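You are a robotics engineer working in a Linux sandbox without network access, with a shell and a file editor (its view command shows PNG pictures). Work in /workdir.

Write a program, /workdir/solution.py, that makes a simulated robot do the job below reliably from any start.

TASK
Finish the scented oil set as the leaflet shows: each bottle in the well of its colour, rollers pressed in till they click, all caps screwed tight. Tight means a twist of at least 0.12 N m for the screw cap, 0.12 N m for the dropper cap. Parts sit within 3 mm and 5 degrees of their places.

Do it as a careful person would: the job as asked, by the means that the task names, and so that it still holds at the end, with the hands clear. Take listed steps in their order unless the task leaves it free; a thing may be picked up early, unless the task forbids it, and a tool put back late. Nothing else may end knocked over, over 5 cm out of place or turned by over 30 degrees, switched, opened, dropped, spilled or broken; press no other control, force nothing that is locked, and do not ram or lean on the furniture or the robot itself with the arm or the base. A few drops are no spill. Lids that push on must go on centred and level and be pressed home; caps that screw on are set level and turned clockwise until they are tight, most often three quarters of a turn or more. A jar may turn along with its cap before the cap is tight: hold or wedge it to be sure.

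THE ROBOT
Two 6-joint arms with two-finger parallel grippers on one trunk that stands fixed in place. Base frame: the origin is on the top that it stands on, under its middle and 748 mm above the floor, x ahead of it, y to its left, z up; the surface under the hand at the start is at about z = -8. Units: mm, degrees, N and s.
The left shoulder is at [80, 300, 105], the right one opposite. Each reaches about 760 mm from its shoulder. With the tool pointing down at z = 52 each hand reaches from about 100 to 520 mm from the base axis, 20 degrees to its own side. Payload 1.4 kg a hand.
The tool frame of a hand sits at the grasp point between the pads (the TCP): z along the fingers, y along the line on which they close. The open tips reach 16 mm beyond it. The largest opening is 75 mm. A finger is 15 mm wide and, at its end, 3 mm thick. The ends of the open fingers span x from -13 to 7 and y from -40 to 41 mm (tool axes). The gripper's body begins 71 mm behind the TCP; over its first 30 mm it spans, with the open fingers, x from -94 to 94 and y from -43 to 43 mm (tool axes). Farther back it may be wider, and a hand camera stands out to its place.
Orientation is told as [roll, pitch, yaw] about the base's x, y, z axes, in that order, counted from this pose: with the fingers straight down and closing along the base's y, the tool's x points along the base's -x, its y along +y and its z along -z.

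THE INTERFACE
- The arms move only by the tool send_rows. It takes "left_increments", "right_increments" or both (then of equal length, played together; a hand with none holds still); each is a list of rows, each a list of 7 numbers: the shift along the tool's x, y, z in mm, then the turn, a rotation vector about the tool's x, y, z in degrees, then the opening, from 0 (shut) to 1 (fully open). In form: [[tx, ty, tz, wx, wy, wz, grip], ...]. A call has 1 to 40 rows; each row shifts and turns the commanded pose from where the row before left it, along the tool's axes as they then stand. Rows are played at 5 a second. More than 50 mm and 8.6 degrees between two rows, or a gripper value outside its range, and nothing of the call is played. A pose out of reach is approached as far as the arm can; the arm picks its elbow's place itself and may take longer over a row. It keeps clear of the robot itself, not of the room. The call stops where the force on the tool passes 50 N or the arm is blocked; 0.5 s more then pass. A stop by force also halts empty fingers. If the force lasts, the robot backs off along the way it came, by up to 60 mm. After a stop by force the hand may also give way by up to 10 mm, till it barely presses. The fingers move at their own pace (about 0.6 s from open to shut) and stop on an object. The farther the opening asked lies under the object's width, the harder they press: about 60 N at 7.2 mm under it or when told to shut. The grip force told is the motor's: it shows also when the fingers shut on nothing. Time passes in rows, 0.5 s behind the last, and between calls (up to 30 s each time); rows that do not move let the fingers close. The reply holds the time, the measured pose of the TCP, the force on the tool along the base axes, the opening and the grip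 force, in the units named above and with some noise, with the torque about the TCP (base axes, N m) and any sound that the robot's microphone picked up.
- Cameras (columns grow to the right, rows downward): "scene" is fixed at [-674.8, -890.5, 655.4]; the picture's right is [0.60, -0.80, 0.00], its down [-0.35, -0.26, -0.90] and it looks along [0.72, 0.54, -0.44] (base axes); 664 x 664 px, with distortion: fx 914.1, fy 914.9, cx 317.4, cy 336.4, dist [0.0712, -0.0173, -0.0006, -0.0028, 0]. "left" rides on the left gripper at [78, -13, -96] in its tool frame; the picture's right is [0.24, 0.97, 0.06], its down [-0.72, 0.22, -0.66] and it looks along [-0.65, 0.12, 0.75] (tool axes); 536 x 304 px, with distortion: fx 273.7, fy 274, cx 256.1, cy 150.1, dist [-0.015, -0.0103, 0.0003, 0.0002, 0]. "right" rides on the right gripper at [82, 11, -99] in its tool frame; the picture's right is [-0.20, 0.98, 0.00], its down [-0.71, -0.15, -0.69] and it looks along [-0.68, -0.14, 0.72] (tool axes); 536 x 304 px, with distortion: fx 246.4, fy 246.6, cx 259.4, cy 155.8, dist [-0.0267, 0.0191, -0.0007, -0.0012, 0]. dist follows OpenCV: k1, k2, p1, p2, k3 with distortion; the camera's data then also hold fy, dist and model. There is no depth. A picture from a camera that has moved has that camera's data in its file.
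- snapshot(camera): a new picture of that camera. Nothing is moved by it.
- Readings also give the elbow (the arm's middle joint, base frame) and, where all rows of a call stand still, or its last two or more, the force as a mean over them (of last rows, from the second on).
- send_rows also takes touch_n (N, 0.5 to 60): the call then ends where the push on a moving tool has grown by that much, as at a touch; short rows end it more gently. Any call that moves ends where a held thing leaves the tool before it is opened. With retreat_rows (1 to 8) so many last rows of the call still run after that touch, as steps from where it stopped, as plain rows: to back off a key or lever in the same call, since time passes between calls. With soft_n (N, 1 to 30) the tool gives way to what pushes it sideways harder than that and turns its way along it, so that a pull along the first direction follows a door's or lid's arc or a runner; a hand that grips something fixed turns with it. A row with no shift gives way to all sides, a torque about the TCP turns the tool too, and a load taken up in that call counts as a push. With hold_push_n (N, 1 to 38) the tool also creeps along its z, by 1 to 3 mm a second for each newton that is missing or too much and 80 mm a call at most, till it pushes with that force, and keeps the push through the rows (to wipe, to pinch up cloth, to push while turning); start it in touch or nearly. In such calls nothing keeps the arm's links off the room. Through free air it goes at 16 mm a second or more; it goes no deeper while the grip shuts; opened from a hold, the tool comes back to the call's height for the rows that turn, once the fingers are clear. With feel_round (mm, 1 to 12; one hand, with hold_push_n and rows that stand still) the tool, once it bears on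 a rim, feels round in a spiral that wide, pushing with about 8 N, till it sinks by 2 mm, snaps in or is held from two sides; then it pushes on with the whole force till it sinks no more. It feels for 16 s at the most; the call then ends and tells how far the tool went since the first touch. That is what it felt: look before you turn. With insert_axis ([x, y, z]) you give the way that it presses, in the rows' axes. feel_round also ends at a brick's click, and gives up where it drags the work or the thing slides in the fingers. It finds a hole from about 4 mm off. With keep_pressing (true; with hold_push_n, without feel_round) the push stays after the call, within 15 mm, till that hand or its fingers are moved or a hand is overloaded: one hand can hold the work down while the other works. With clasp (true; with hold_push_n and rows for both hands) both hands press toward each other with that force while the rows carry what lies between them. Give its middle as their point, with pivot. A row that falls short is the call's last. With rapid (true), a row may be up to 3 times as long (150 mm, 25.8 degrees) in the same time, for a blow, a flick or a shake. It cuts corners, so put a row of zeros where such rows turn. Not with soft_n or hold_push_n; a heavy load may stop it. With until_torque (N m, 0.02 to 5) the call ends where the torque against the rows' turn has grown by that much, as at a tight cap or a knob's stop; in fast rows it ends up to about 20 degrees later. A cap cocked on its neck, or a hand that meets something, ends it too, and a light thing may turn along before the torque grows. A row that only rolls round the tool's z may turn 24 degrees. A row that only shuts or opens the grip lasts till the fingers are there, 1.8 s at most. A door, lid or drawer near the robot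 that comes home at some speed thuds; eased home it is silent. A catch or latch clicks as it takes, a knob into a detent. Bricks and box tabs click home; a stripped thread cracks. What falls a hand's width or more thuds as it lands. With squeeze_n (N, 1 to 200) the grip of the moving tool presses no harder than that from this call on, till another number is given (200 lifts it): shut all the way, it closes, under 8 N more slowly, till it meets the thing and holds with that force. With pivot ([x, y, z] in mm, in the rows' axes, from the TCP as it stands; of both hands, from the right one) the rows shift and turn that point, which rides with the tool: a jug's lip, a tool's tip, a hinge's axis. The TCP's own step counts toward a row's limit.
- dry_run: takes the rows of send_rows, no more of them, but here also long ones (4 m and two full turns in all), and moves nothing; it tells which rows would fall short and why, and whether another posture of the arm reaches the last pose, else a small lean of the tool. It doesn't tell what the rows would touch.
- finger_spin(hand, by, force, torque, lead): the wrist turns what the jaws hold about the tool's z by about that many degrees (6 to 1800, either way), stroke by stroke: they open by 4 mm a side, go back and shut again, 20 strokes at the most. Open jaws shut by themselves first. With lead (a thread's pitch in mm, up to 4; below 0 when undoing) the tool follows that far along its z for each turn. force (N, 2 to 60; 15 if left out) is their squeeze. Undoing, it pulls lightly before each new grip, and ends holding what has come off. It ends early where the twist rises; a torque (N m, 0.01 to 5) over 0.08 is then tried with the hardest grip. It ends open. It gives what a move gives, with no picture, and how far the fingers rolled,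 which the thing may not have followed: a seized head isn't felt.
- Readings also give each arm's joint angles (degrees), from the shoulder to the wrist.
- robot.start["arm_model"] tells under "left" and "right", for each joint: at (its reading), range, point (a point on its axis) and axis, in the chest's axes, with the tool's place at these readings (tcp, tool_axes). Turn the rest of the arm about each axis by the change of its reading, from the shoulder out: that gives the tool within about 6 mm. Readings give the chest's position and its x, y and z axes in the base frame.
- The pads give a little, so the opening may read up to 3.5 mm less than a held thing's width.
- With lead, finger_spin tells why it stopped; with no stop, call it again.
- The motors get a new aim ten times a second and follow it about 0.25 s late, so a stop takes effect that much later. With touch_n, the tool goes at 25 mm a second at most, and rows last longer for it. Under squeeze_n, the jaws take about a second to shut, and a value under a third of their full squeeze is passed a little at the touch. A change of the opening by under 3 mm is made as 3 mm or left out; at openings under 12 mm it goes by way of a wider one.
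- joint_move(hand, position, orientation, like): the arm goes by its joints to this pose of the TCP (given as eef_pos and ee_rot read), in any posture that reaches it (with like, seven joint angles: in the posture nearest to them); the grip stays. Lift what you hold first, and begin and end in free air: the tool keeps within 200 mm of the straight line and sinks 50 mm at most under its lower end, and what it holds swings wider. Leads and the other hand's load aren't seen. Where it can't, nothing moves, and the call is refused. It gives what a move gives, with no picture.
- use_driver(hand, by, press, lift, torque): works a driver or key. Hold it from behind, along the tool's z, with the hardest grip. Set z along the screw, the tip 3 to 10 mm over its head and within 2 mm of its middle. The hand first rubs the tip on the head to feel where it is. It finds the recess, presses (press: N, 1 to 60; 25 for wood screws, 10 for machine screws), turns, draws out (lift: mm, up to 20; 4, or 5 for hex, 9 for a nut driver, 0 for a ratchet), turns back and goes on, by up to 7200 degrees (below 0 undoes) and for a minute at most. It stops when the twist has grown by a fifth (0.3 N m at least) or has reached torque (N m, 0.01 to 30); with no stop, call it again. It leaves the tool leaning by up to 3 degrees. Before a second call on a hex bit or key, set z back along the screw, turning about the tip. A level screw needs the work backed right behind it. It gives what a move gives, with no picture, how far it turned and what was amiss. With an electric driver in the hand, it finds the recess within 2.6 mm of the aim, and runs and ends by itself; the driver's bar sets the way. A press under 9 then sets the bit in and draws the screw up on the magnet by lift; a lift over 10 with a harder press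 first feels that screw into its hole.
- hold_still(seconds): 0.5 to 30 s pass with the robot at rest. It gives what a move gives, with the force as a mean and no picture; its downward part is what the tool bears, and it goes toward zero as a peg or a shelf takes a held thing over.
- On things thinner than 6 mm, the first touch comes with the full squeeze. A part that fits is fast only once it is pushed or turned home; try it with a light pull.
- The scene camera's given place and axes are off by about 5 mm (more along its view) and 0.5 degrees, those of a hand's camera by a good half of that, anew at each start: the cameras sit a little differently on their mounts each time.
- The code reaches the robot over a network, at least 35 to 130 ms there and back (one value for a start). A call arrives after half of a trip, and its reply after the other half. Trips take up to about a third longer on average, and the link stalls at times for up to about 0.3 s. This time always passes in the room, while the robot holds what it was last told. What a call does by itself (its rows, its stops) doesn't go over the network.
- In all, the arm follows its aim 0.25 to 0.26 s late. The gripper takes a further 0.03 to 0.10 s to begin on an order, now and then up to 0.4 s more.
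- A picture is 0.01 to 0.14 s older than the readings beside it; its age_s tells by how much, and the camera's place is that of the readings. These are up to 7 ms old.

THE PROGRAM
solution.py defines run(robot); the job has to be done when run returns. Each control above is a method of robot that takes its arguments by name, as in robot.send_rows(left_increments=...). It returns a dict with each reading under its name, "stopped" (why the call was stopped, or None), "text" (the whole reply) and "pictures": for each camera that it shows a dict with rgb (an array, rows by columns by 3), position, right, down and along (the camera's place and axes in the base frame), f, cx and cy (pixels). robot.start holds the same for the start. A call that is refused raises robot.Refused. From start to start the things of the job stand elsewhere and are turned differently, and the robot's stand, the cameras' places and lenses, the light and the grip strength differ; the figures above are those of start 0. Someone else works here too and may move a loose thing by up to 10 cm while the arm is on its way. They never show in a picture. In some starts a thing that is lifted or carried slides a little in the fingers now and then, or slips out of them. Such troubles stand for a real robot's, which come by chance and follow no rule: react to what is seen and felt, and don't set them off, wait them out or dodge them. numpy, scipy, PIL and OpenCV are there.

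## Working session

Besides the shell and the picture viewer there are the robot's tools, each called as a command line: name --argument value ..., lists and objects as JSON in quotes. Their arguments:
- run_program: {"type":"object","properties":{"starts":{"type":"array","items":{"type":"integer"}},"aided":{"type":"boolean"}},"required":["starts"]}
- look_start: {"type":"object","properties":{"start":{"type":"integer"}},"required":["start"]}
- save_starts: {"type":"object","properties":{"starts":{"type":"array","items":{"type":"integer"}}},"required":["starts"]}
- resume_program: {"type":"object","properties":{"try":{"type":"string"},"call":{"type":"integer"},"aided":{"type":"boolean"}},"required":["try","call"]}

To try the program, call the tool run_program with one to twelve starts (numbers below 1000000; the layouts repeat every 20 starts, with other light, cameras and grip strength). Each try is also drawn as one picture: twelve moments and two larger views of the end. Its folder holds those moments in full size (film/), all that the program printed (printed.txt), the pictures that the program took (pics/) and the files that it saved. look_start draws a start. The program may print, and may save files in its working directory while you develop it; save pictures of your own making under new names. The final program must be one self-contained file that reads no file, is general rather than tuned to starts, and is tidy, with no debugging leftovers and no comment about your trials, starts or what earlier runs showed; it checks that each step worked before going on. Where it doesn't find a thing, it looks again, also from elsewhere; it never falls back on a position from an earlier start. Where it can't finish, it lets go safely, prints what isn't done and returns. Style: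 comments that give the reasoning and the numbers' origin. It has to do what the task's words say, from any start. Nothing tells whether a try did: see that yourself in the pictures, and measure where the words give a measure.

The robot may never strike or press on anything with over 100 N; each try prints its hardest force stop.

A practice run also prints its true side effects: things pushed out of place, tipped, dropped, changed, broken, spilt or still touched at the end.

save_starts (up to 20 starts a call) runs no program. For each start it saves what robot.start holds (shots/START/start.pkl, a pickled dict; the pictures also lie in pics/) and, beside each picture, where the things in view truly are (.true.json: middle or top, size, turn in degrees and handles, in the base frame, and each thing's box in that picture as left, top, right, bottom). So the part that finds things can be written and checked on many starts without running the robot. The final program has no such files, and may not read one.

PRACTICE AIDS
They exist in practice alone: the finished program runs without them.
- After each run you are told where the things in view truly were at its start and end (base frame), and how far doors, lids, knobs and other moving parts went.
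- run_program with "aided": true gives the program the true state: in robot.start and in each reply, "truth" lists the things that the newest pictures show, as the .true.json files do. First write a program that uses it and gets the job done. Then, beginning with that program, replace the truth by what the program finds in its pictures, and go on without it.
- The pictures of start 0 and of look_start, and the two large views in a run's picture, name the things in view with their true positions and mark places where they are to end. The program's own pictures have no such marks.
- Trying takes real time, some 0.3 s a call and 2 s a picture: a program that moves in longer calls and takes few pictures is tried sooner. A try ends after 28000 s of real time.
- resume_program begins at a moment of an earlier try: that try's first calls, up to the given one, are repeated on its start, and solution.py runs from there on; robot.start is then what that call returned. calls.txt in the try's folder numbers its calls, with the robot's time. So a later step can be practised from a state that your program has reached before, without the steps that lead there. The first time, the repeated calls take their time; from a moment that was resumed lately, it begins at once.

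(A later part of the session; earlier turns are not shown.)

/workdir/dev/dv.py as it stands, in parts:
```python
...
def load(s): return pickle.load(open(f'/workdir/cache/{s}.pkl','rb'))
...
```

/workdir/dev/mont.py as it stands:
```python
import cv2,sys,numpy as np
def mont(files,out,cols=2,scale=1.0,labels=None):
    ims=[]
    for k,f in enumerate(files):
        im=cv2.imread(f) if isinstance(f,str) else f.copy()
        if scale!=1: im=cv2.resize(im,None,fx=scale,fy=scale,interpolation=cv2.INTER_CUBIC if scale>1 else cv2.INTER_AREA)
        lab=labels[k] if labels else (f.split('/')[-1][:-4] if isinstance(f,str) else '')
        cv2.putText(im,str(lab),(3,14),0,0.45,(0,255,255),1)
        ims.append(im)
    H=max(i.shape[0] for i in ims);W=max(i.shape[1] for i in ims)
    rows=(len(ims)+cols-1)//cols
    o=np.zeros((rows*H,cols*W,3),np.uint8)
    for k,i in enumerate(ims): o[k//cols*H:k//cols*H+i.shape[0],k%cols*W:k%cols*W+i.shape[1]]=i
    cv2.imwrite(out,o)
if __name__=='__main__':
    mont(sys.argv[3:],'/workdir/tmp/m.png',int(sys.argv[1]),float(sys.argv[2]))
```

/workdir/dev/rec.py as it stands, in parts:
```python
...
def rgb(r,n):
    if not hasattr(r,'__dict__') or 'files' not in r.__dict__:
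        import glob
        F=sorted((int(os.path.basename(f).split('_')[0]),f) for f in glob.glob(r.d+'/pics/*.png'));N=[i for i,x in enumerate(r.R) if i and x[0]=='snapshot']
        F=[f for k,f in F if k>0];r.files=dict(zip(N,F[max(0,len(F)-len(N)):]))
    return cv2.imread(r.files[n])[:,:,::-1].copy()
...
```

```bash
cd /workdir; cat src/e_find.py src/f_rig.py src/g_survey.py
```

```text
# ----------------------------------------------------------------------------------------
# Finding things whose place isn't known yet.
# ----------------------------------------------------------------------------------------
CELL = 3.0  # mm, of the map of the table that the arms can reach
MAP = np.stack(np.meshgrid(np.arange(-90, 750, CELL), np.arange(-810, 810, CELL), [0.0],
                           indexing="ij"), -1)[:, :, 0]
# How things show on the map: their colour, its height over the table and its width.
LOOKS = {"table": ("white", 0, 0), "holder": ("warm", 16, 45), "roller": ("white", 8, 15),
         "cap": ("warm", 12, 21), "dropper": ("black", 12, 21), **{name: (name, 30, 24) for name in COLOURS}}


def on_map(values, points):
    cells = np.round((points - MAP[0, 0])[..., :2] / CELL).astype(int)
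    return values[tuple(np.moveaxis(np.clip(cells, 0, np.subtract(values.shape, 1)), -1, 0))]


def from_above(view, image, height):
    """A picture laid flat on the map, as if all that it shows were at this height."""
    uv, inside = view.project(MAP + height * Z)
    return pixels_at(image, uv).astype(np.float32), inside


def peaks(score, count, apart):
    """The places of the map's best scores."""
    size = 2 * int(apart / CELL) + 1
    rows, columns = np.nonzero((score == cv2.dilate(score, np.ones((size, size)))) & (score > 0))
    order = np.argsort(-score[rows, columns])[:count]
    return [(score[cell], MAP[cell]) for cell in zip(rows[order], columns[order])]


def rigid(pose):
    return pose / np.append(norm(pose[:3, :3].T), 1)


def variants(kind, pose, yaws, sizes=(1.0,)):
    """A pose turned about the vertical through the thing's middle, and resized."""
    here = shift(*apply(pose, MIDDLE[kind] * Z))
    return np.concatenate([here @ turn("z", yaws) @ inv(here) @ pose @ np.diag([size] * 3 + [1])
                           for size in sizes])


def find_rack(view):
    """The rack shows as four dark wells in a row, in wood, with its labels toward the robot."""
    level, inside = from_above(view, view.image.mean(2), D["rh"])
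    wood = cv2.blur(from_above(view, view.colour("warm"), D["rh"])[0], (19, 19)) / 255
    around = cv2.morphologyEx(level, cv2.MORPH_CLOSE, np.ones((17, 17)))
    wells = cv2.blur(ramp(level / (around + 1e-3), 0.85, 0.6) * inside, (7, 7)) * ramp(wood, 0.2, 0.5)
    guesses = []
    for yaw, size in zip(*grid(np.arange(-60, 61, 3), np.arange(0.88, 1.15, 0.045))):
        pose = turn("z", yaw) @ np.diag([size] * 3 + [1])
        offsets = apply(pose, [(D["wx"], k * D["wp"], 0) for k in (-1.5, -0.5, 0.5, 1.5)])
        score = np.prod([np.roll(wells, -np.round(o[:2] / CELL).astype(int), (0, 1)) for o in offsets], 0)
        cell = np.unravel_index(score.argmax(), score.shape)
        guesses.append((score[cell], shift(*MAP[cell]) @ pose))
    score, pose = max(guesses, key=lambda guess: guess[0])
    if score < 0.02:
        return None
    poses = variants("rack", pose, np.arange(-3, 3.1), np.arange(0.955, 1.05, 0.015))
    return match([view], SHAPES["rack"], poses, ROBOT_BASE, 8, 1.0, every=3)


def surface_points(views):
    """Points in space, from features that two pictures share."""
    sift, features, points = cv2.SIFT_create(500, contrastThreshold=0.02), [], []
    for view in views:
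        keys, looks = sift.detectAndCompute(cv2.cvtColor(view.rgb, cv2.COLOR_RGB2GRAY), None)
        if len(keys) > 1:
            rays = view.rays(np.array([key.pt for key in keys]))
            free = ~hidden(view, view.pose[:3, 3] + 900 * rays, view.hands, 6)
            features.append((view.pose[:3, 3], rays[free], unit(looks[free])))
    for (a, rays_a, looks_a), (b, rays_b, looks_b) in itertools.combinations(features, 2):
        i, j = np.nonzero(looks_a @ looks_b.T > 0.93)
        normal = np.cross(rays_a[i], rays_b[j]) + 1e-9
        depth = np.sum(np.cross(b - a, rays_b[j]) * normal, 1) / norm(normal) ** 2
        meet = (np.abs(unit(normal) @ (b - a)) < 2.5) & (norm(normal) > 0.15) & (depth > 150) & (depth < 800)
        points.append(a + (depth[:, None] * rays_a[i])[meet])
    points = np.vstack(points)
    points = points[(points[:, 0] > 150) & (points[:, 2] > 35) & (points[:, 2] < 330)]
    return points[KDTree(points).query_ball_point(points, 12, return_length=True) > 3]


def find_leaflet(views):
    """The leaflet is a board that leans away from the robot: the plane with the most features.
    Returns the bodies to keep off: the board with all under it, or none."""
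    points, boards = surface_points(views), []
    for yaw, lean in zip(*grid(np.arange(-60, 61, 1.5), np.arange(15, 50, 1.5))):
        axes = turn("z", yaw) @ turn("y", lean)
        counts, levels = np.histogram(points @ axes[:3, 0], np.arange(100, 800, 3.0))
        counts = np.convolve(counts, [1, 2, 1], "same")
        boards.append((counts.max(), axes @ shift(levels[counts.argmax()] + 1.5)))
    count, pose = max(boards, key=lambda board: board[0])
    if count < 60:
        return []
    local = apply(inv(pose), points)
    along = np.sort(local[np.abs(local[:, 0]) < 5, 1])
    along = max(np.split(along, 1 + np.nonzero(np.diff(along) > 70)[0]), key=len)
    sides = np.percentile(along, [0.5, 99.5]) + [-40, 40]  # its margins are blank
    foot = -pose[2, 3] / pose[2, 2]
    face = apply(pose, np.stack(grid([-4], sides, [foot, foot + 360]), 1))
    return [(Shape(Solid(np.vstack([face, face * [1, 1, 0]]))), np.eye(4))]


def table_maps(views, bodies, kinds):
    """How much each place looks like each kind of thing, on average over the pictures that
    show it with none of the bodies in the way. The steeper a picture sees it, the more it counts."""
    sums = np.zeros((len(kinds), *MAP.shape[:2], 2), np.float32)
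    for view in views:
        columns, rows = (np.arange(1.5, size, 4) for size in view.size)
        rays = view.rays(np.stack(grid(rows, columns)[::-1], 1))
        ends = view.pose[:3, 3] + rays * view.pose[2, 3] / np.maximum(-rays[:, 2:], 0.1)
        free = ~hidden(view, ends, bodies, 1.5) & ~hidden(view, ends, view.hands, 4)
        free = cv2.resize(free.reshape(len(rows), -1).astype(np.float32), view.size) > 0.95
        steep = unit(view.pose[:3, 3] - MAP)[..., 2:] ** 4
        places = {height: view.project(MAP + height * Z) for height in {LOOKS[kind][1] for kind in kinds}}
        for total, kind in zip(sums, kinds):
            uv, inside = places[LOOKS[kind][1]]
            both = np.dstack([telltale(kind, view) * free, free]).astype(np.float32)
            total += steep * inside[..., None] * pixels_at(both, uv)
    return dict(zip(kinds, sums[..., 0] / (sums[..., 1] + 0.05)))


def telltale(kind, view):
    fit = view.colour(LOOKS[kind][0]) / 255
    if kind == "table":
        return ndimage.binary_erosion((fit > 0.5) & (view.busy < 0.02), iterations=2, border_value=1)
    return fit * ramp(view.busy, 0.008, 0.05) if kind == "roller" else fit  # white on white


def free_table(plain, rack, bodies):
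    """Each place's distance from the end of the table's free part: from jars, wall and floor,
    which are wide patches that don't look plain and aren't explained by known bodies."""
    bare = plain > 0.45
    for shape, pose in bodies:
        bare |= shape.solids[0].gap(apply(inv(pose), MAP + Z)) < 25
    local = apply(inv(rack), MAP)
    bare |= (np.abs(local[..., 0]) < 140) & (np.abs(local[..., 1] + 110) < 290)  # round rack and holder
    for hand in SIDE:
        bare |= norm((MAP - shoulder(hand))[..., :2]) < 125  # the arm can't see its own foot
    inside = ndimage.distance_transform_edt(ndimage.distance_transform_edt(~bare, CELL) < 36, CELL) > 43
    pieces = ndimage.label(inside)[0]
    inside = pieces == on_map(pieces, rack[:3, 3])
    return ndimage.distance_transform_edt(inside, CELL) - ndimage.distance_transform_edt(~inside, CELL) - 10


def resting_poses(kind, step):
    """The ways in which a thing can rest with its middle over the origin, at scale 1."""
    corners = SHAPES[kind].bounds.corners
    yaws = np.arange(0, 360, step)
    if kind == "holder":
        return turn("z", np.arange(-60, 61, step / 4))
    lying = turn("z", yaws) @ shift(z=corners[:, 0].max()) @ turn("y", 90) @ shift(z=-MIDDLE[kind])
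    if kind == "dropper":
        return lying
    standing = turn("z", yaws[yaws < (90 if kind in COLOURS else 1)]) @ shift(z=-corners[:, 2].min())
    upturned = [shift(z=corners[:, 2].max()) @ turn("y", 180)] if kind == "cap" else []
    return np.array([*lying, *standing, *upturned])


def best_views(views, point, bodies, count):
    """The nearest and steepest pictures that show all round a point."""
    around = point + circle(11, 0, 4)

    def worth(view):
        shown = view.project(around)[1] & ~hidden(view, around, bodies + view.hands)
        return shown.mean() ** 2 * view.pose[2, 3] / norm(view.pose[:3, 3] - point) ** 3

    ranked = sorted(zip(map(worth, views), range(len(views))), reverse=True)
    return [views[k] for value, k in ranked[:count] if value > 0]


def guesses(world, kind, views, likely, count):
    """Where such a thing may be, apart from those that are known: the best guesses first."""
    shape, bodies, (_, height, width) = SHAPES[kind], world.bodies(), LOOKS[kind]
    spot, around = (cv2.GaussianBlur(likely, (0, 0), share * width / CELL) for share in (0.33, 0.9))
    poses, found = world.sized(np.eye(4)) @ resting_poses(kind, 12), []
    for strength, seed in peaks((spot - around - 0.01) * (world.table > -45), count, width):
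        shown_in = best_views(views, seed + (height + 6) * Z, bodies, 4)
        reach, step = (75, 3) if kind == "holder" else (0.45 * height + 4.5, 1.5)
        rough = match(shown_in, shape, shift(*seed) @ poses, bodies, reach, step, every=3)
        fine = match(shown_in, shape, variants(kind, rough.pose, np.arange(-6, 7, 2)), bodies, 3, 0.75)
        found.append(fine._replace(score=fine.score * np.sqrt(strength)))
    return sorted(found, key=lambda guess: -guess.score)


# ----------------------------------------------------------------------------------------
# Moving the arms among the things. For this an arm is a cloud of balls (x, y, z, radius).
# ----------------------------------------------------------------------------------------
def row_of_balls(a, b, radius, pitch):
    count = int(norm(np.subtract(b, a)) / pitch) + 2
    return np.linspace([*a, radius], [*b, radius], count)


# A finger with its pad at y = 0, in rows: z, half its thickness, and where its slanted edge is.
FINGER_BALLS = np.vstack([row_of_balls((7.3 - half, half, z), (edge + half, half, z), half, 3 + 1.5 * half)
                          for z, half, edge in ((14, 1.5, -3.5), (9.5, 1.8, -7.5), (4, 2.2, -12.5),
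                                                (-3, 2.7, -19), (-11, 3.3, -26), (-20, 5, -35),
                                                (-30, 7, -46), (-41, 10, -62), (-55, 12, -95))])
PALM_BALLS = np.vstack([np.stack(grid([-80, -60, -40, -20, 2], [-42, -21, 0, 21, 42], [-72], [17]), 1),
                        row_of_balls((-44, 0, -105), (-44, 0, -185), 39, 30), [(-76, 0, -98, 25)]])
LINK_BALLS = [np.array([(10, 0, 0, 65)]), row_of_balls((0, 0, 50), (0, 0, UPPER_ARM), 52, 45),
              row_of_balls((20, 0, 55), (*FOREARM[:1], 0, FOREARM[1]), 46, 45),
              np.array([(0, 0, 0, 54), (45, 0, -25, 44), (55, 0, -WRIST_DROP, 49)])]
JOINT_SETS = np.array(list(itertools.product((0, 1), repeat=6)))
SCATTER = 0.1  # degrees by which a joint that moves misses its mark
ROOM = 18  # mm to keep from things on the way, as the arm cuts corners


def mirrored(hand, q):
    """A posture of the right arm, for either arm."""
    return np.array(q, float) if hand == "right" else np.multiply(q, [-1, 1, 1, 1, -1, -1]) + [0, 0, 0, 0, 180.0, 0]


def carried(pose, balls):
    centres = apply(pose, balls[:, :3])
    return np.concatenate([centres, np.broadcast_to(balls[:, 3:], centres.shape[:-1] + (1,))], -1)


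def gap_to_bodies(balls, bodies):
    """For each cloud of balls, its least distance from the bodies, up to 40 mm."""
    gaps = np.full(balls.shape[:-1], 40.0)
    centres, radii = balls[..., :3], balls[..., 3]
    low, high = (centres - radii[..., None]).min((0, 1)), (centres + radii[..., None]).max((0, 1))
    for shape, pose in bodies:
        corners = apply(pose, shape.bounds.corners)
        if np.any(corners.min(0) > high + 40) or np.any(corners.max(0) < low - 40):
            continue
        outside = np.maximum(corners.min(0) - centres, centres - corners.max(0)).max(-1)
        near = outside - radii < gaps
        own = apply(inv(pose), centres[near])
        gap = np.min([solid.gap(own) for solid in shape.solids], 0) * norm(pose[:3, 0])
        gaps[near] = np.minimum(gaps[near], gap - radii[near])
    return gaps.min(-1)


def gap_between(balls, others):
    a, b = balls[..., :3], np.swapaxes(others[..., :3], -1, -2)
    apart = np.sqrt(np.sum(a * a, -1, keepdims=True) + np.sum(b * b, -2, keepdims=True) - 2 * a @ b)
    return (apart - balls[..., None, 3] - others[..., None, :, 3]).min((-1, -2))


class Rig:
    """Both arms with their cameras, and what is known of the room."""

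    def __init__(self, robot):
        self.robot, self.world = robot, World(robot.start)
        self.arms = {hand: Arm(robot, hand, self.world.set_posture) for hand in SIDE}

    def look(self, hand):
        view = View(hand, self.robot.snapshot(camera=hand)["pictures"][hand], dict(self.world.postures))
        self.world.enter(view)
        return view

    def load(self, hand):
        return next((thing for thing in self.world.known() if thing.carrier == hand), None)

    def hand_balls(self, hand, width):
        """The gripper and its camera, in the tool's axes."""
        camera = apply(self.world.mount(hand), -13 * Z)
        finger = FINGER_BALLS + [0, width / 2, 0, 0]
        return np.vstack([finger, finger * [1, -1, 1, 1], PALM_BALLS, [(*camera, 28)],
                          row_of_balls((0, 0, -125), camera, 13, 25)])

    def arm_balls(self, hand, q, width, load=None):
        """The balls of the arm's near links, and of all beyond the elbow."""
        frames, held = self.world.frames(hand, q), [self.hand_balls(hand, width)]
        for solid in load.shape.solids if load else []:
            ends = apply(self.world.sized(self.world.own_pose(load)), np.outer(np.sort(solid.corners[:, 2])[[0, -1]], Z))
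            held.append(row_of_balls(*ends, norm(solid.corners[:, :2]).max(), 8))
        clouds = [carried(frame, balls) for frame, balls in zip(frames[:4] + frames[5:], LINK_BALLS + [np.vstack(held)])]
        return np.concatenate(clouds[:2], -2), clouds[2], np.concatenate(clouds[3:], -2)

    def clearance(self, hand, q, width=None, without=(), load=None, table=0.0):
        """For each posture, how far the arm stays from the table, the things and the robot."""
        other = self.arms[OTHER[hand]]
        near, forearm, far = self.arm_balls(hand, q, self.arms[hand].width if width is None else width, load)
        outer = np.concatenate([forearm, far], -2)
        theirs = np.vstack(self.arm_balls(other.hand, other.q, other.width, self.load(other.hand)))
        theirs, own = theirs[(theirs[:, 3] > 8) | (np.arange(len(theirs)) % 3 == 0)], np.concatenate([near, outer], -2)
        own = own[:, (own[0, :, 3] > 20) | (np.arange(own.shape[1]) % 3 == 0)]
        loads = [thing for thing in self.world.known() if thing.carrier]
        return np.min([gap_to_bodies(outer, self.world.bodies([*without, *loads])),
                       (outer[..., 2] - outer[..., 3]).min(-1) - table,
                       gap_between(far, near) + 10, gap_between(own, theirs) - 10], 0)

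    def route(self, hand, goal):
        """The shortest free way to a posture: straight, or by postures that are higher."""
        ends = np.array([self.arms[hand].q, goal])
        end_gaps = self.clearance(hand, ends, load=self.load(hand))

        def is_free(q):
            # Where an end of the way is close to something, the way may be so near that end.
            needed = (end_gaps - 3 + 0.5 * norm(q[:, None] - ends)).min(1)
            return self.clearance(hand, q, load=self.load(hand)) >= np.minimum(ROOM, needed)

        @functools.cache
        def leg_is_free(a, b):
            return is_free(np.linspace(stops[a], stops[b], int(lengths[a, b] / 2.5))).all()

        between = np.linspace(*ends, 5)
        raised = joints_for(hand, shift(z=[30, 70, 130])[:, None] @ links(hand, between)[-1]).reshape(-1, 6)
        high = [(swing, *fold, *wrist, q[5]) for q in between[::2] for swing in (q[0], q[0] / 3)
                for fold in ((-15, 105), (5, 85)) for wrist in (q[3:5], (60, 90))]
        stops = np.clip(np.vstack([raised[np.isfinite(raised).all(1)], high]), JOINT_LOW, JOINT_HIGH)
        stops = np.vstack([ends, stops[is_free(stops)]])
        lengths = norm(stops[:, None] - stops) + 10
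        while True:
            before, way = dijkstra(lengths, indices=0, return_predecessors=True)[1], [1]
            if before[1] < 0:
                raise Setback(f"no free way for the {hand} arm")
            while way[0]:
                way.insert(0, before[way[0]])
            blocked = next((leg for leg in zip(way, way[1:]) if not leg_is_free(*leg)), None)
            if not blocked:
                return list(stops[way[1:]])
            lengths[blocked] = np.inf

    def go(self, hand, q):
        self.arms[hand].follow(self.route(hand, q) + [q])

    def park(self, hand):
        q = mirrored(hand, [-40, -25, 110, 70, 90, 0])
        if norm(q - self.arms[hand].q) > 5:
            self.go(hand, q)

    def slide(self, hand, tool, step=8.0, **options):
        """Take the tool straight to a pose, by so many millimetres or degrees a row."""
        start = self.world.tool(hand)
        way = as_six(inv(start) @ tool)
        shares = np.linspace(0, 1, int(norm(way) / step) + 2)[1:]
        path = self.world.joints(hand, start @ nudge(np.outer(shares, way)))
        if joint_room(path).min() < -4:
            raise Setback(f"out of the {hand} arm's reach")
        self.arms[hand].follow(list(path), **options)

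    def settle(self, hand, tool, tolerance, point=(0, 0, 0), tries=10):
        """Bring a point of the tool within a tolerance (x, y, z and turns about these) of where
        this pose has it. Each joint that moves adds scatter, so only those worth it are moved."""
        arm = self.arms[hand]
        for tries_left in range(tries, -1, -1):
            now = self.world.tool(hand)
            error = np.append(apply(tool, point) - apply(now, point), as_six(tool @ inv(now))[3:]) / tolerance
            if norm(error) < 1 or not tries_left:
                return norm(error)
            effect = np.hstack([levers(hand, arm.q, point) * RAD, joint_axes(links(hand, arm.q))[1]]) / tolerance
            effects = effect.T * JOINT_SETS[1:, None]
            steps = np.linalg.pinv(effects, 1e-3) @ error
            left = norm((effects @ steps[..., None])[..., 0] - error) ** 2 + SCATTER ** 2 * np.sum(effects ** 2, (1, 2))
            arm.follow([arm.q + steps[left.argmin()]], learn=True)

    def viewpoints(self, hand, target, distances, slants, width=75):
        """Free postures that show a point a little above the middle of the picture, beyond the
        fingers. `slants` are the angles of the line of sight from the vertical."""
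        around, slant, roll, distance = grid(np.arange(0, 360, 20), slants, np.arange(-90, 91, 30), distances)
        cameras = (shift(*target) @ turn("z", around) @ turn("x", 180 + slant) @ turn("z", roll + 180)
                   @ shift(z=-distance) @ turn("x", -12))
        q = self.world.joints(hand, cameras @ inv(self.world.mount(hand)))
        good = joint_room(q) > 3
        if good.any():
            good[good] = self.clearance(hand, q[good], width, load=self.load(hand)) > ROOM
        return q[good], cameras[good]


# ----------------------------------------------------------------------------------------
# The first look round.
# ----------------------------------------------------------------------------------------
def sweep(rig, hand, offset=0.0):
    """Pictures straight down from 390 mm, higher than anything on the table. The wrist is
    cocked first to one side and then to the other, which covers all that the arm reaches."""
    postures = [(swing + offset, -20, 108, 76, 45, 100) for swing in range(-85, 46, 26)]
    postures += [(swing + offset, -20, 108, 76, 135, -100) for swing in range(45, -116, -20)]
    views = []
    rig.park(OTHER[hand])
    for q in postures:
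        rig.go(hand, mirrored(hand, q))
        views.append(rig.look(hand))
    return views


def fit_rack(world, rack, view):
    """Calibrate by a picture if it shows the rack. Till an arm has seen the rack a few times,
    it may be off by more than half the wells' pitch, so the search widens step by step."""
    world.enter(view)
    doubt, pose, others = world.doubt(view, rack), world.sized(world.pose(rack)), world.bodies([rack])
    found = match([view], rack.shape, pose[None], others, 9, 1.5, every=3)
    if found.score < 0.58 and doubt > 2.5:
        poses = variants("rack", pose, np.arange(-5, 6), (0.97, 1, 1.03))
        found = match([view], rack.shape, poses, others, 27, 1.5, every=3)
    if found.score < 0.52 and doubt > 10:
        found = find_rack(view) or found
    seen = found.score > 0.5 and found.count > 40 and norm(found.pose[:3, 3] - pose[:3, 3]) < 15 + 5 * doubt
    if seen:
        world.fit(view, {rack: found.pose})
    return seen


def calibrate(rig):
    world, fingers, views = rig.world, [], []
    for hand, arm in rig.arms.items():
        arm.jump(mirrored(hand, [0, -5, 100, 80, 90, 0]))
    for hand, arm in rig.arms.items():
        for opening in (75, 50, 25, 12):
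            arm.grip(opening)
            fingers.append(rig.look(hand))
            world.fit_fingers(fingers[-1])
        arm.grip(0)
    for hand in SIDE:
        views += sweep(rig, hand)
    sightings = []
    for view in views:
        world.enter(view)
        found = find_rack(view) if abs(view.pose[1, 3]) < 330 else None
        if found:
            sightings.append((found, view))
    found, view = max(sightings, key=lambda sighting: sighting[0].score)
    rack = world.add("rack")
    world.put(rack, rigid(found.pose), [30, 30, 0, 0, 0, 5])
    world.enter(view)
    world.fit(view, {rack: found.pose})
    for view in sorted(views, key=lambda view: norm(view.pose[:3, 3] - found.pose[:3, 3])):
        fit_rack(world, rack, view)
    close = []
    for hand in SIDE:
        rig.arms[hand].report()
    for hand in ("right", "left"):
        rig.park(OTHER[hand])
        q, cameras = rig.viewpoints(hand, world.pose(rack)[:3, 3] + 24 * Z, [260, 300], [0, 20, 40], 0)
        far = rig.arm_balls(hand, q, 0)[2]
        behind = apply(inv(world.pose(rack)), far[..., :3])[..., 0] + far[..., 3]
        q = q[((far[..., 2] - far[..., 3]).min(1) > 105) & (behind.max(1) < 150)]
        seen = [view.postures[hand].q for view in views if view.hand == hand]
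        for _ in range(8):
            seen.append(q[norm((q[:, None] - seen) * [2, 2, 2, 1, 1, 0.7]).min(1).argmax()])
            rig.go(hand, seen[-1])
            close.append(rig.look(hand))
            fit_rack(world, rack, close[-1])
    with world.reconsidering():
        world.put(rack, world.pose(rack), [30, 30, 0, 0, 0, 5])
        for view in fingers:
            world.fit_fingers(view)
        for view in close + views:
            fit_rack(world, rack, view)
    return fingers, views, close
```

```bash
cd /workdir; cat dev/rec.py dev/dv.py dev/ed.py tmp/a.py tmp/mk.py
```

```text
"""Recorder / replayer for development."""
import os
os.environ.setdefault('OPENBLAS_NUM_THREADS','1')
import pickle,time,shutil,cv2,numpy as np
class Rec:
    def __init__(s,robot):
        s.r=robot;s.Refused=robot.Refused;s.start=robot.start;s.f=open('rec.pkl','wb');s.n=0;s.truth=robot.start.get('truth');s.wait=0
        pickle.dump(robot.start,s.f)
    def __getattr__(s,name):
        if name.startswith('_'): raise AttributeError(name)
        def call(**k):
            t=time.time()
            try: r=getattr(s.r,name)(**k)
            except s.Refused as e:
                s.n+=1;pickle.dump((name,k,str(e)),s.f);s.f.flush();raise
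            s.wait+=time.time()-t;s.n+=1;o=dict(r)
            if r.get('pictures'): o['pictures']={c:{a:b for a,b in p.items() if a!='rgb'} for c,p in r['pictures'].items()};s.truth=r.get('truth')
            else: o.pop('truth',None)
            pickle.dump((name,k,o),s.f);s.f.flush();return r
        return call
    def __getstate__(s): return {'n':s.n}
def records(d):
    out=[]
    with open(d+'/rec.pkl','rb') as f:
        while True:
            try: out.append(pickle.load(f))
            except (EOFError,pickle.UnpicklingError): return out
def rgb(r,n):
    if not hasattr(r,'__dict__') or 'files' not in r.__dict__:
        import glob
        F=sorted((int(os.path.basename(f).split('_')[0]),f) for f in glob.glob(r.d+'/pics/*.png'));N=[i for i,x in enumerate(r.R) if i and x[0]=='snapshot']
        F=[f for k,f in F if k>0];r.files=dict(zip(N,F[max(0,len(F)-len(N)):]))
    return cv2.imread(r.files[n])[:,:,::-1].copy()
class End(BaseException): pass
class Replay:
    class Refused(Exception): pass
    def __init__(s,d,stop=10**9,strict=True):
        s.d=d;s.R=records(d);s.start=s.R[0];s.n=0;s.stop=stop;s.truth=s.start.get('truth');s.strict=strict;s.wait=0
    def __getattr__(s,name):
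        if name.startswith('_'): raise AttributeError(name)
        def call(**k):
            if s.n+1>=len(s.R) or s.n>=s.stop: raise End('end')
            s.n+=1;nm,k0,r=s.R[s.n]
            if nm!=name or set(k)!=set(k0) or k.get('camera')!=k0.get('camera'): raise End(f'diverged at {s.n}: {name} vs {nm}')
            if isinstance(r,str): raise s.Refused(r)
            r=dict(r)
            if r.get('pictures'): r['pictures']={c:{**p,'rgb':rgb(s,s.n)} for c,p in r['pictures'].items()};s.truth=r.get('truth')
            return r
        return call
    def __getstate__(s): return {'n':s.n}
import os
os.environ.setdefault('OPENBLAS_NUM_THREADS','1')
import sys;sys.path[:0]=['/workdir/build','/workdir/dev']
import core,pickle,json,time,glob
from core import *
from mont import mont
np.set_printoptions(precision=2,suppress=True,linewidth=200)
class DimWorld(World):
    """World whose state also holds model dimensions."""
    def setup(s,keys,mean,cov):
        s.keys=keys;s.ds=s.reserve(np.array(mean),np.ones(len(keys)));s.cov[np.ix_(s.ds,s.ds)]=cov
        s.alt=alt(tuple(keys));s.d0=np.array([core.D[k] for k in keys],float)
    def edge_rows(s,view,shape,pose,others,change,reach,found_at):
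        J,off,clear=super().edge_rows(view,shape,pose,others,change,reach,found_at)
        kind=[k for k,v in SHAPES.items() if v is shape]
        if len(off) and kind:
            shown,moves,_,_=s.last;eye=apply(inv(pose),view.pose[:3,3]);e0=shape.edges(eye)[0];R=(inv(view.pose)@pose)[:3,:3]
            for i,sh in zip(s.ds,s.alt):
                e1=sh[kind[0]].edges(eye)[0]
                if e1.shape==e0.shape: J[:,i]=np.sum(((e1-e0)[shown,:3]/1e-4)@R.T*moves,1)
            off=off-J[:,s.ds]@(s.x[s.ds]-s.d0)
        return J,off,clear
_alt={}
def alt(keys):
    k=(keys,tuple(core.D.values()))
    if k not in _alt: _alt[k]=[all_shapes({**core.D,n:core.D[n]+1e-4}) for n in keys]
    return _alt[k]
def setD(d):
    core.D.update(d);SHAPES.update(all_shapes(core.D))
def overlay(w,view,bodies=None,s=2,crop=None):
    im=cv2.resize(view.rgb[:,:,::-1],None,fx=s,fy=s,interpolation=cv2.INTER_CUBIC)
    allb=w.bodies()+view.hands
    for b in (bodies or allb):
        e,sh=visible_edges(view,b[0],b[1],[o for o in allb if not(o[0] is b[0] and np.allclose(o[1],b[1]))])
        for u in view.project(apply(b[1],e[sh,:3]))[0]:
            cv2.circle(im,tuple(np.round((u+0.5)*s-0.5).astype(int).tolist()),0,(0,0,255) if s<3 else (0,255,0),1)
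    if crop is not None:
        u=(view.project(np.array(crop[0],float))[0]+0.5)*s;im=cv2.getRectSubPix(im,(crop[1],crop[1]),(round(u[0])+.5,round(u[1])+.5))
    return im
def postures(r,cmd=None):
    o={}
    for h in SIDE:
        q=joints_for(h,read_tool(r,h));o[h]=Posture(q,np.zeros(6) if cmd is None else np.sign(joints_for(h,cmd[h])-q),r[h+'_grip_width'])
    return o
from rec import *
import traceback
def replay(d,fn,stop=10**9):
    """Runs fn(robot) on a record; returns its result (or None) and the locals of all frames at the exception."""
    r=Replay(d,stop)
    try: return fn(r),{},r
    except BaseException as e:
        tb=e.__traceback__;L={}
        while tb: L[tb.tb_frame.f_code.co_name]=tb.tb_frame.f_locals;tb=tb.tb_next
        if not isinstance(e,(End,Setback)): traceback.print_exc(-3)
        print('replay ended at',r.n,repr(e));return None,L,r
def parts(rig,hand,q,width=None,without=(),load=None):
    other=rig.arms[OTHER[hand]];q=np.atleast_2d(q)
    near,fore,far=rig.arm_balls(hand,q,rig.arms[hand].width if width is None else width,load);outer=np.concatenate([fore,far],-2)
    theirs=np.vstack(rig.arm_balls(other.hand,other.q,other.width))
    return dict(bodies=gap_to_bodies(outer,rig.world.bodies([*without,load])),table=(outer[...,2]-outer[...,3]).min(-1),own=gap_between(far,near),other=gap_between(np.concatenate([near,outer],-2),theirs))
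KIND={'lavender oil bottle':'lavender','rose oil bottle':'rose','mint oil bottle':'mint','marigold oil bottle':'marigold','screw cap':'cap','roller insert':'roller','dropper cap':'dropper'}
def all_truth(R):
    T={}
    for tr in [R[0].get('truth') or []]+[r[2].get('truth') or [] for r in R[1:] if r[0]=='snapshot']:
        for t in tr: T[(t['name'],*t['centre'])]=dict(t,kind=KIND.get(t['name'],t['name']))
    return list(T.values())
def load(s): return pickle.load(open(f'/workdir/cache/{s}.pkl','rb'))
def mosaic(w,views,h=0):
    acc=0
    for v in views:
        im,ins=from_above(v,v.image,h);ins&=~hidden(v,MAP.reshape(-1,3)+h*Z,v.hands,4).reshape(ins.shape)
        wt=ins/(norm(MAP-v.pose[:3,3]*[1,1,0])/100+.5)**10;acc=acc+np.dstack([im*wt[...,None],wt])
    return np.clip(190*acc[...,2::-1]/(acc[...,3:]+1e-40),0,255).astype(np.uint8)[::-1,::-1].copy()
def mp(p): return (int(MAP.shape[1]-1-(p[1]-MAP[0,0,1])/CELL+.5),int(MAP.shape[0]-1-(p[0]-MAP[0,0,0])/CELL+.5))
def crop(v,p,half=30,out=240,w=None,bodies=None):
    u=v.project(np.array(p,float))[0];s=out/(2*half*v.focal[0]/apply(inv(v.pose),p)[2])
    M=np.array([[-s,0,out/2+s*u[0]],[0,-s,out/2+s*u[1]]]);im=cv2.warpAffine(v.rgb[:,:,::-1],M,(out,out),flags=cv2.INTER_CUBIC)
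    if w is not None:
        allb=w.bodies()+v.hands
        for b in (allb if bodies is None else bodies):
            if len(b[0].creases)+len(b[0].flanks)==0: continue
            e,sh=visible_edges(v,b[0],b[1],[o for o in allb if not(o[0] is b[0] and norm(o[1][:3,3]-b[1][:3,3])<12)])
            for q in v.project(apply(b[1],e[sh,:3]))[0]: cv2.circle(im,np.round(M@[*q,1]).astype(int).tolist(),0,(0,255,0),1)
    return im
def _shape(k): return SHAPES[k]
def _red(s):
    k=[k for k,v in SHAPES.items() if v is s]
    return (_shape,(k[0],)) if k else (object.__new__,(Shape,),s.__dict__)
Shape.__reduce__=_red
def sub(f,a,b,n=1):
    p='/workdir/src/'+f if '/' not in f else f;s=open(p).read()
    assert s.count(a)>=1,('missing',a)
    assert n==0 or s.count(a)==n,('count',s.count(a),a)
    open(p,'w').write(s.replace(a,b))
def between(f,a,b,new):
    p='/workdir/src/'+f if '/' not in f else f;s=open(p).read();i=s.index(a);j=s.index(b,i+len(a)) if b else len(s)
    open(p,'w').write(s[:i]+new+s[j:])
def setdims(d):
    import re
    p='/workdir/src/c_shapes.py';s=open(p).read()
    for k,v in d.items(): s,n=re.subn(r'(?<![\w"])%s=-?[\d.]+(?=[,)])'%k,'%s=%g'%(k,round(float(v),2)),s,count=1);assert n==1,k
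    open(p,'w').write(s)
import sys;sys.path.insert(0,'dev')
from dv import *
from multiprocessing import Pool
def f(s):
    d=load(s);w=d['w'];V=d['views']+d['close'];B=find_leaflet(V);w.fixtures=ROBOT_BASE+B;C=w.table=free_table(table_maps(V,[],['table'])['table'],w.pose(w.things[0]),w.bodies());t0=time.time()
    at=lambda p:C[min(int((p[0]+90)/3),279),int(np.clip((p[1]+810)/3,0,539))]
    out=f"{s} jar {[int(at(t['centre'])) for t in d['truth'] if 'jar' in t['kind'] and abs(t['centre'][1])<750]} part {int(min(at(t['centre']) for t in d['truth'] if t['kind'] in SHAPES))}"
    for kind,n in (('holder',1),*[(c,1) for c in COLOURS],('cap',3),('dropper',1),('roller',3)):
        if kind in('holder','lavender','roller'): M=table_maps(V,w.bodies(),[*COLOURS,'cap','dropper'] if kind=='lavender' else [kind])
        G=guesses(w,kind,V,M[kind],{'roller':12,'cap':8,'dropper':8,'marigold':7}.get(kind,3));out+=' '+kind[:3]+':';used=[];bad=0
        for g in G:
            c=apply(g.pose,MIDDLE[kind]*Z)
            if any(norm(c-u)<15 for u in used): continue
            ok=any(t['kind']==kind and norm(c[:2]-t['centre'][:2])<32 for t in d['truth']) or(kind=='holder' and not used)
            if ok and len(used)<n: w.put(w.add(kind),rigid(g.pose),[1,1,0,0,0,1]);used.append(c);out+='%2d,'%(100*g.score)
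            elif not bad and kind!='holder': bad=1;out+='(%d)'%(100*g.score)
        out+='MISS'*(n-len(used))
    im=cv2.applyColorMap(np.clip(cv2.GaussianBlur(M['roller'],(0,0),1.2)*600,0,255).astype(np.uint8),cv2.COLORMAP_INFERNO);im[C<-45]//=3;im=im[::-1,::-1].copy()
    for t in d['truth']:
        if t['kind']=='roller': cv2.circle(im,mp(t['centre']),10,(0,255,0))
    return out,im[50:,100:-70]
if __name__=='__main__': o=Pool(2).map(f,range(20));print(*[a[0] for a in o],sep='\n');mont([o[k][1] for k in (0,1,2,3,4,6,7,11,12)],'tmp/m.png',3,1.3)
import sys;sys.path.insert(0,'dev')
from dv import *
from multiprocessing import Pool
def f(s):
    d=load(s);w=World(d['start']);fingers,views,close=d['fingers'],d['views'],d['close']
    for v in fingers: w.fit_fingers(v)
    S=[]
    for v in views:
        w.enter(v);m=find_rack(v) if abs(v.pose[1,3])<330 else None
        if m: S.append((m,v))
    found,view=max(S,key=lambda a:a[0].score);rack=w.add('rack');w.put(rack,rigid(found.pose),[30,30,0,0,0,5]);w.enter(view);w.fit(view,{rack:found.pose});su=[]
    for v in sorted(views,key=lambda view:norm(view.pose[:3,3]-found.pose[:3,3]))+close: w.surprise=0;m=fit_rack(w,rack,v);su.append((round(w.surprise),m))
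    with w.reconsidering():
        w.put(rack,w.pose(rack),[30,30,0,0,0,5])
        for v in fingers: w.fit_fingers(v)
        n=[v.hand for v in close+views if fit_rack(w,rack,v)]
    for v in fingers+views+close: w.enter(v)
    d['w']=w;pickle.dump(d,open(f'cache/{s}.pkl','wb'));return s,max(su)[0],int(sum(a[1] for a in su)),n.count("left"),n.count("right")
if __name__=='__main__': print(*Pool(2).map(f,range(20)))
```

View /workdir/start0/pics/000_scene.png

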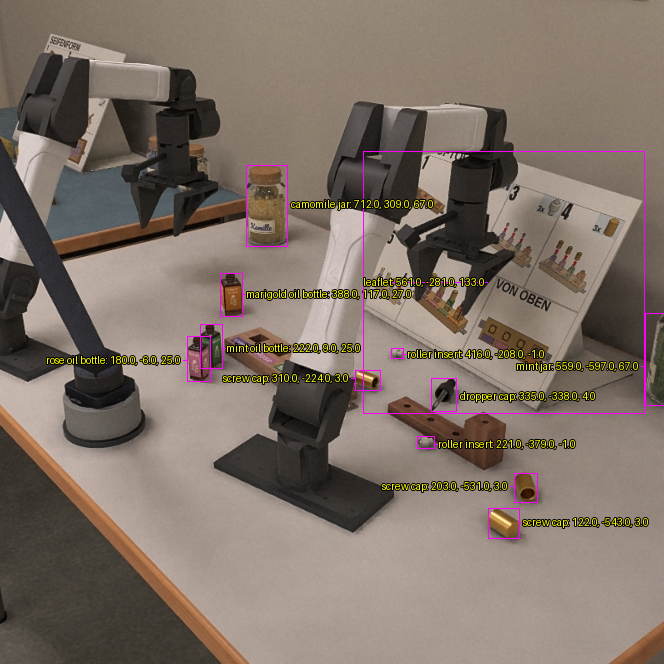

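```bash
cd /workdir; cat dev/mont.py; cat > tmp/b.py <<'E'
import sys;sys.path.insert(0,'dev')
from dv import *
ims=[]
for s,k in ((10,0),(10,3),(6,2),(12,9)):
    d=load(s);ims.append(cv2.resize(d['close'][k].rgb[::-1,::-1,::-1],None,fx=1.4,fy=1.4))
mont(ims,'tmp/m.png',2,1)
d=load(10)
for t in d['truth']: print({k:v for k,v in t.items() if k not in('box','kind')})
E
python3 tmp/b.py
```

```text
import cv2,sys,numpy as np
def mont(files,out,cols=2,scale=1.0,labels=None):
    ims=[]
    for k,f in enumerate(files):
        im=cv2.imread(f) if isinstance(f,str) else f.copy()
        if scale!=1: im=cv2.resize(im,None,fx=scale,fy=scale,interpolation=cv2.INTER_CUBIC if scale>1 else cv2.INTER_AREA)
        lab=labels[k] if labels else (f.split('/')[-1][:-4] if isinstance(f,str) else '')
        cv2.putText(im,str(lab),(3,14),0,0.45,(0,255,255),1)
        ims.append(im)
    H=max(i.shape[0] for i in ims);W=max(i.shape[1] for i in ims)
    rows=(len(ims)+cols-1)//cols
    o=np.zeros((rows*H,cols*W,3),np.uint8)
    for k,i in enumerate(ims): o[k//cols*H:k//cols*H+i.shape[0],k%cols*W:k%cols*W+i.shape[1]]=i
    cv2.imwrite(out,o)
if __name__=='__main__':
    mont(sys.argv[3:],'/workdir/tmp/m.png',int(sys.argv[1]),float(sys.argv[2]))
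{'name': 'lavender oil bottle', 'centre': [255.0, 235.0, 27.0], 'size': [23.0, 23.0, 64.0], 'yaw': 10.0, 'tilt': 0, 'foot_top_z': [-6.0, 59.0]}
{'name': 'rose oil bottle', 'centre': [319.0, 339.0, 27.0], 'size': [23.0, 23.0, 64.0], 'yaw': 52.0, 'tilt': 0, 'foot_top_z': [-6.0, 59.0]}
{'name': 'mint oil bottle', 'centre': [399.0, 252.0, 27.0], 'size': [23.0, 23.0, 64.0], 'yaw': 139.0, 'tilt': 0, 'foot_top_z': [-6.0, 59.0]}
{'name': 'marigold oil bottle', 'centre': [455.0, 400.0, 28.0], 'size': [30.0, 30.0, 68.0], 'yaw': -13.0, 'tilt': 0, 'foot_top_z': [-6.0, 62.0]}
{'name': 'roller insert', 'centre': [247.0, -318.0, 1.0], 'size': [14.0, 14.0, 20.0], 'yaw': 64.0, 'tilt': 90, 'foot_top_z': [-6.0, 9.0]}
{'name': 'screw cap', 'centre': [282.0, -129.0, 5.0], 'size': [22.0, 22.0, 28.0], 'yaw': -19.0, 'tilt': 90, 'foot_top_z': [-6.0, 16.0]}
{'name': 'roller insert', 'centre': [273.0, -78.0, 1.0], 'size': [14.0, 14.0, 20.0], 'yaw': -137.0, 'tilt': 90, 'foot_top_z': [-6.0, 9.0]}
{'name': 'screw cap', 'centre': [206.0, 87.0, 5.0], 'size': [22.0, 22.0, 28.0], 'yaw': -159.0, 'tilt': 90, 'foot_top_z': [-6.0, 16.0]}
{'name': 'roller insert', 'centre': [224.0, -81.0, 1.0], 'size': [14.0, 14.0, 20.0], 'yaw': 156.0, 'tilt': 90, 'foot_top_z': [-6.0, 9.0]}
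{'name': 'screw cap', 'centre': [453.0, -19.0, 5.0], 'size': [22.0, 22.0, 28.0], 'yaw': -117.0, 'tilt': 90, 'foot_top_z': [-6.0, 16.0]}
{'name': 'dropper cap', 'centre': [427.0, -319.0, 6.0], 'size': [24.0, 24.0, 91.0], 'yaw': -45.0, 'tilt': 90, 'foot_top_z': [-6.0, 18.0]}
{'name': 'leaflet', 'centre': [618.0, 139.0, 131.0], 'size': [434.0, 199.0, 274.0], 'yaw': -86.0, 'tilt': 0, 'foot_top_z': [-6.0, 268.0]}
{'name': 'lavender jar', 'centre': [618.0, -433.0, 57.0], 'size': [85.0, 85.0, 126.0], 'yaw': -55.0, 'tilt': 0, 'foot_top_z': [-6.0, 120.0]}
{'name': 'mint jar', 'centre': [703.0, -341.0, 68.0], 'size': [92.0, 92.0, 148.0], 'yaw': -145.0, 'tilt': 0, 'foot_top_z': [-6.0, 143.0]}
{'name': 'camomile jar', 'centre': [672.0, 576.0, 68.0], 'size': [92.0, 92.0, 148.0], 'yaw': -111.0, 'tilt': 0, 'foot_top_z': [-6.0, 143.0]}
```

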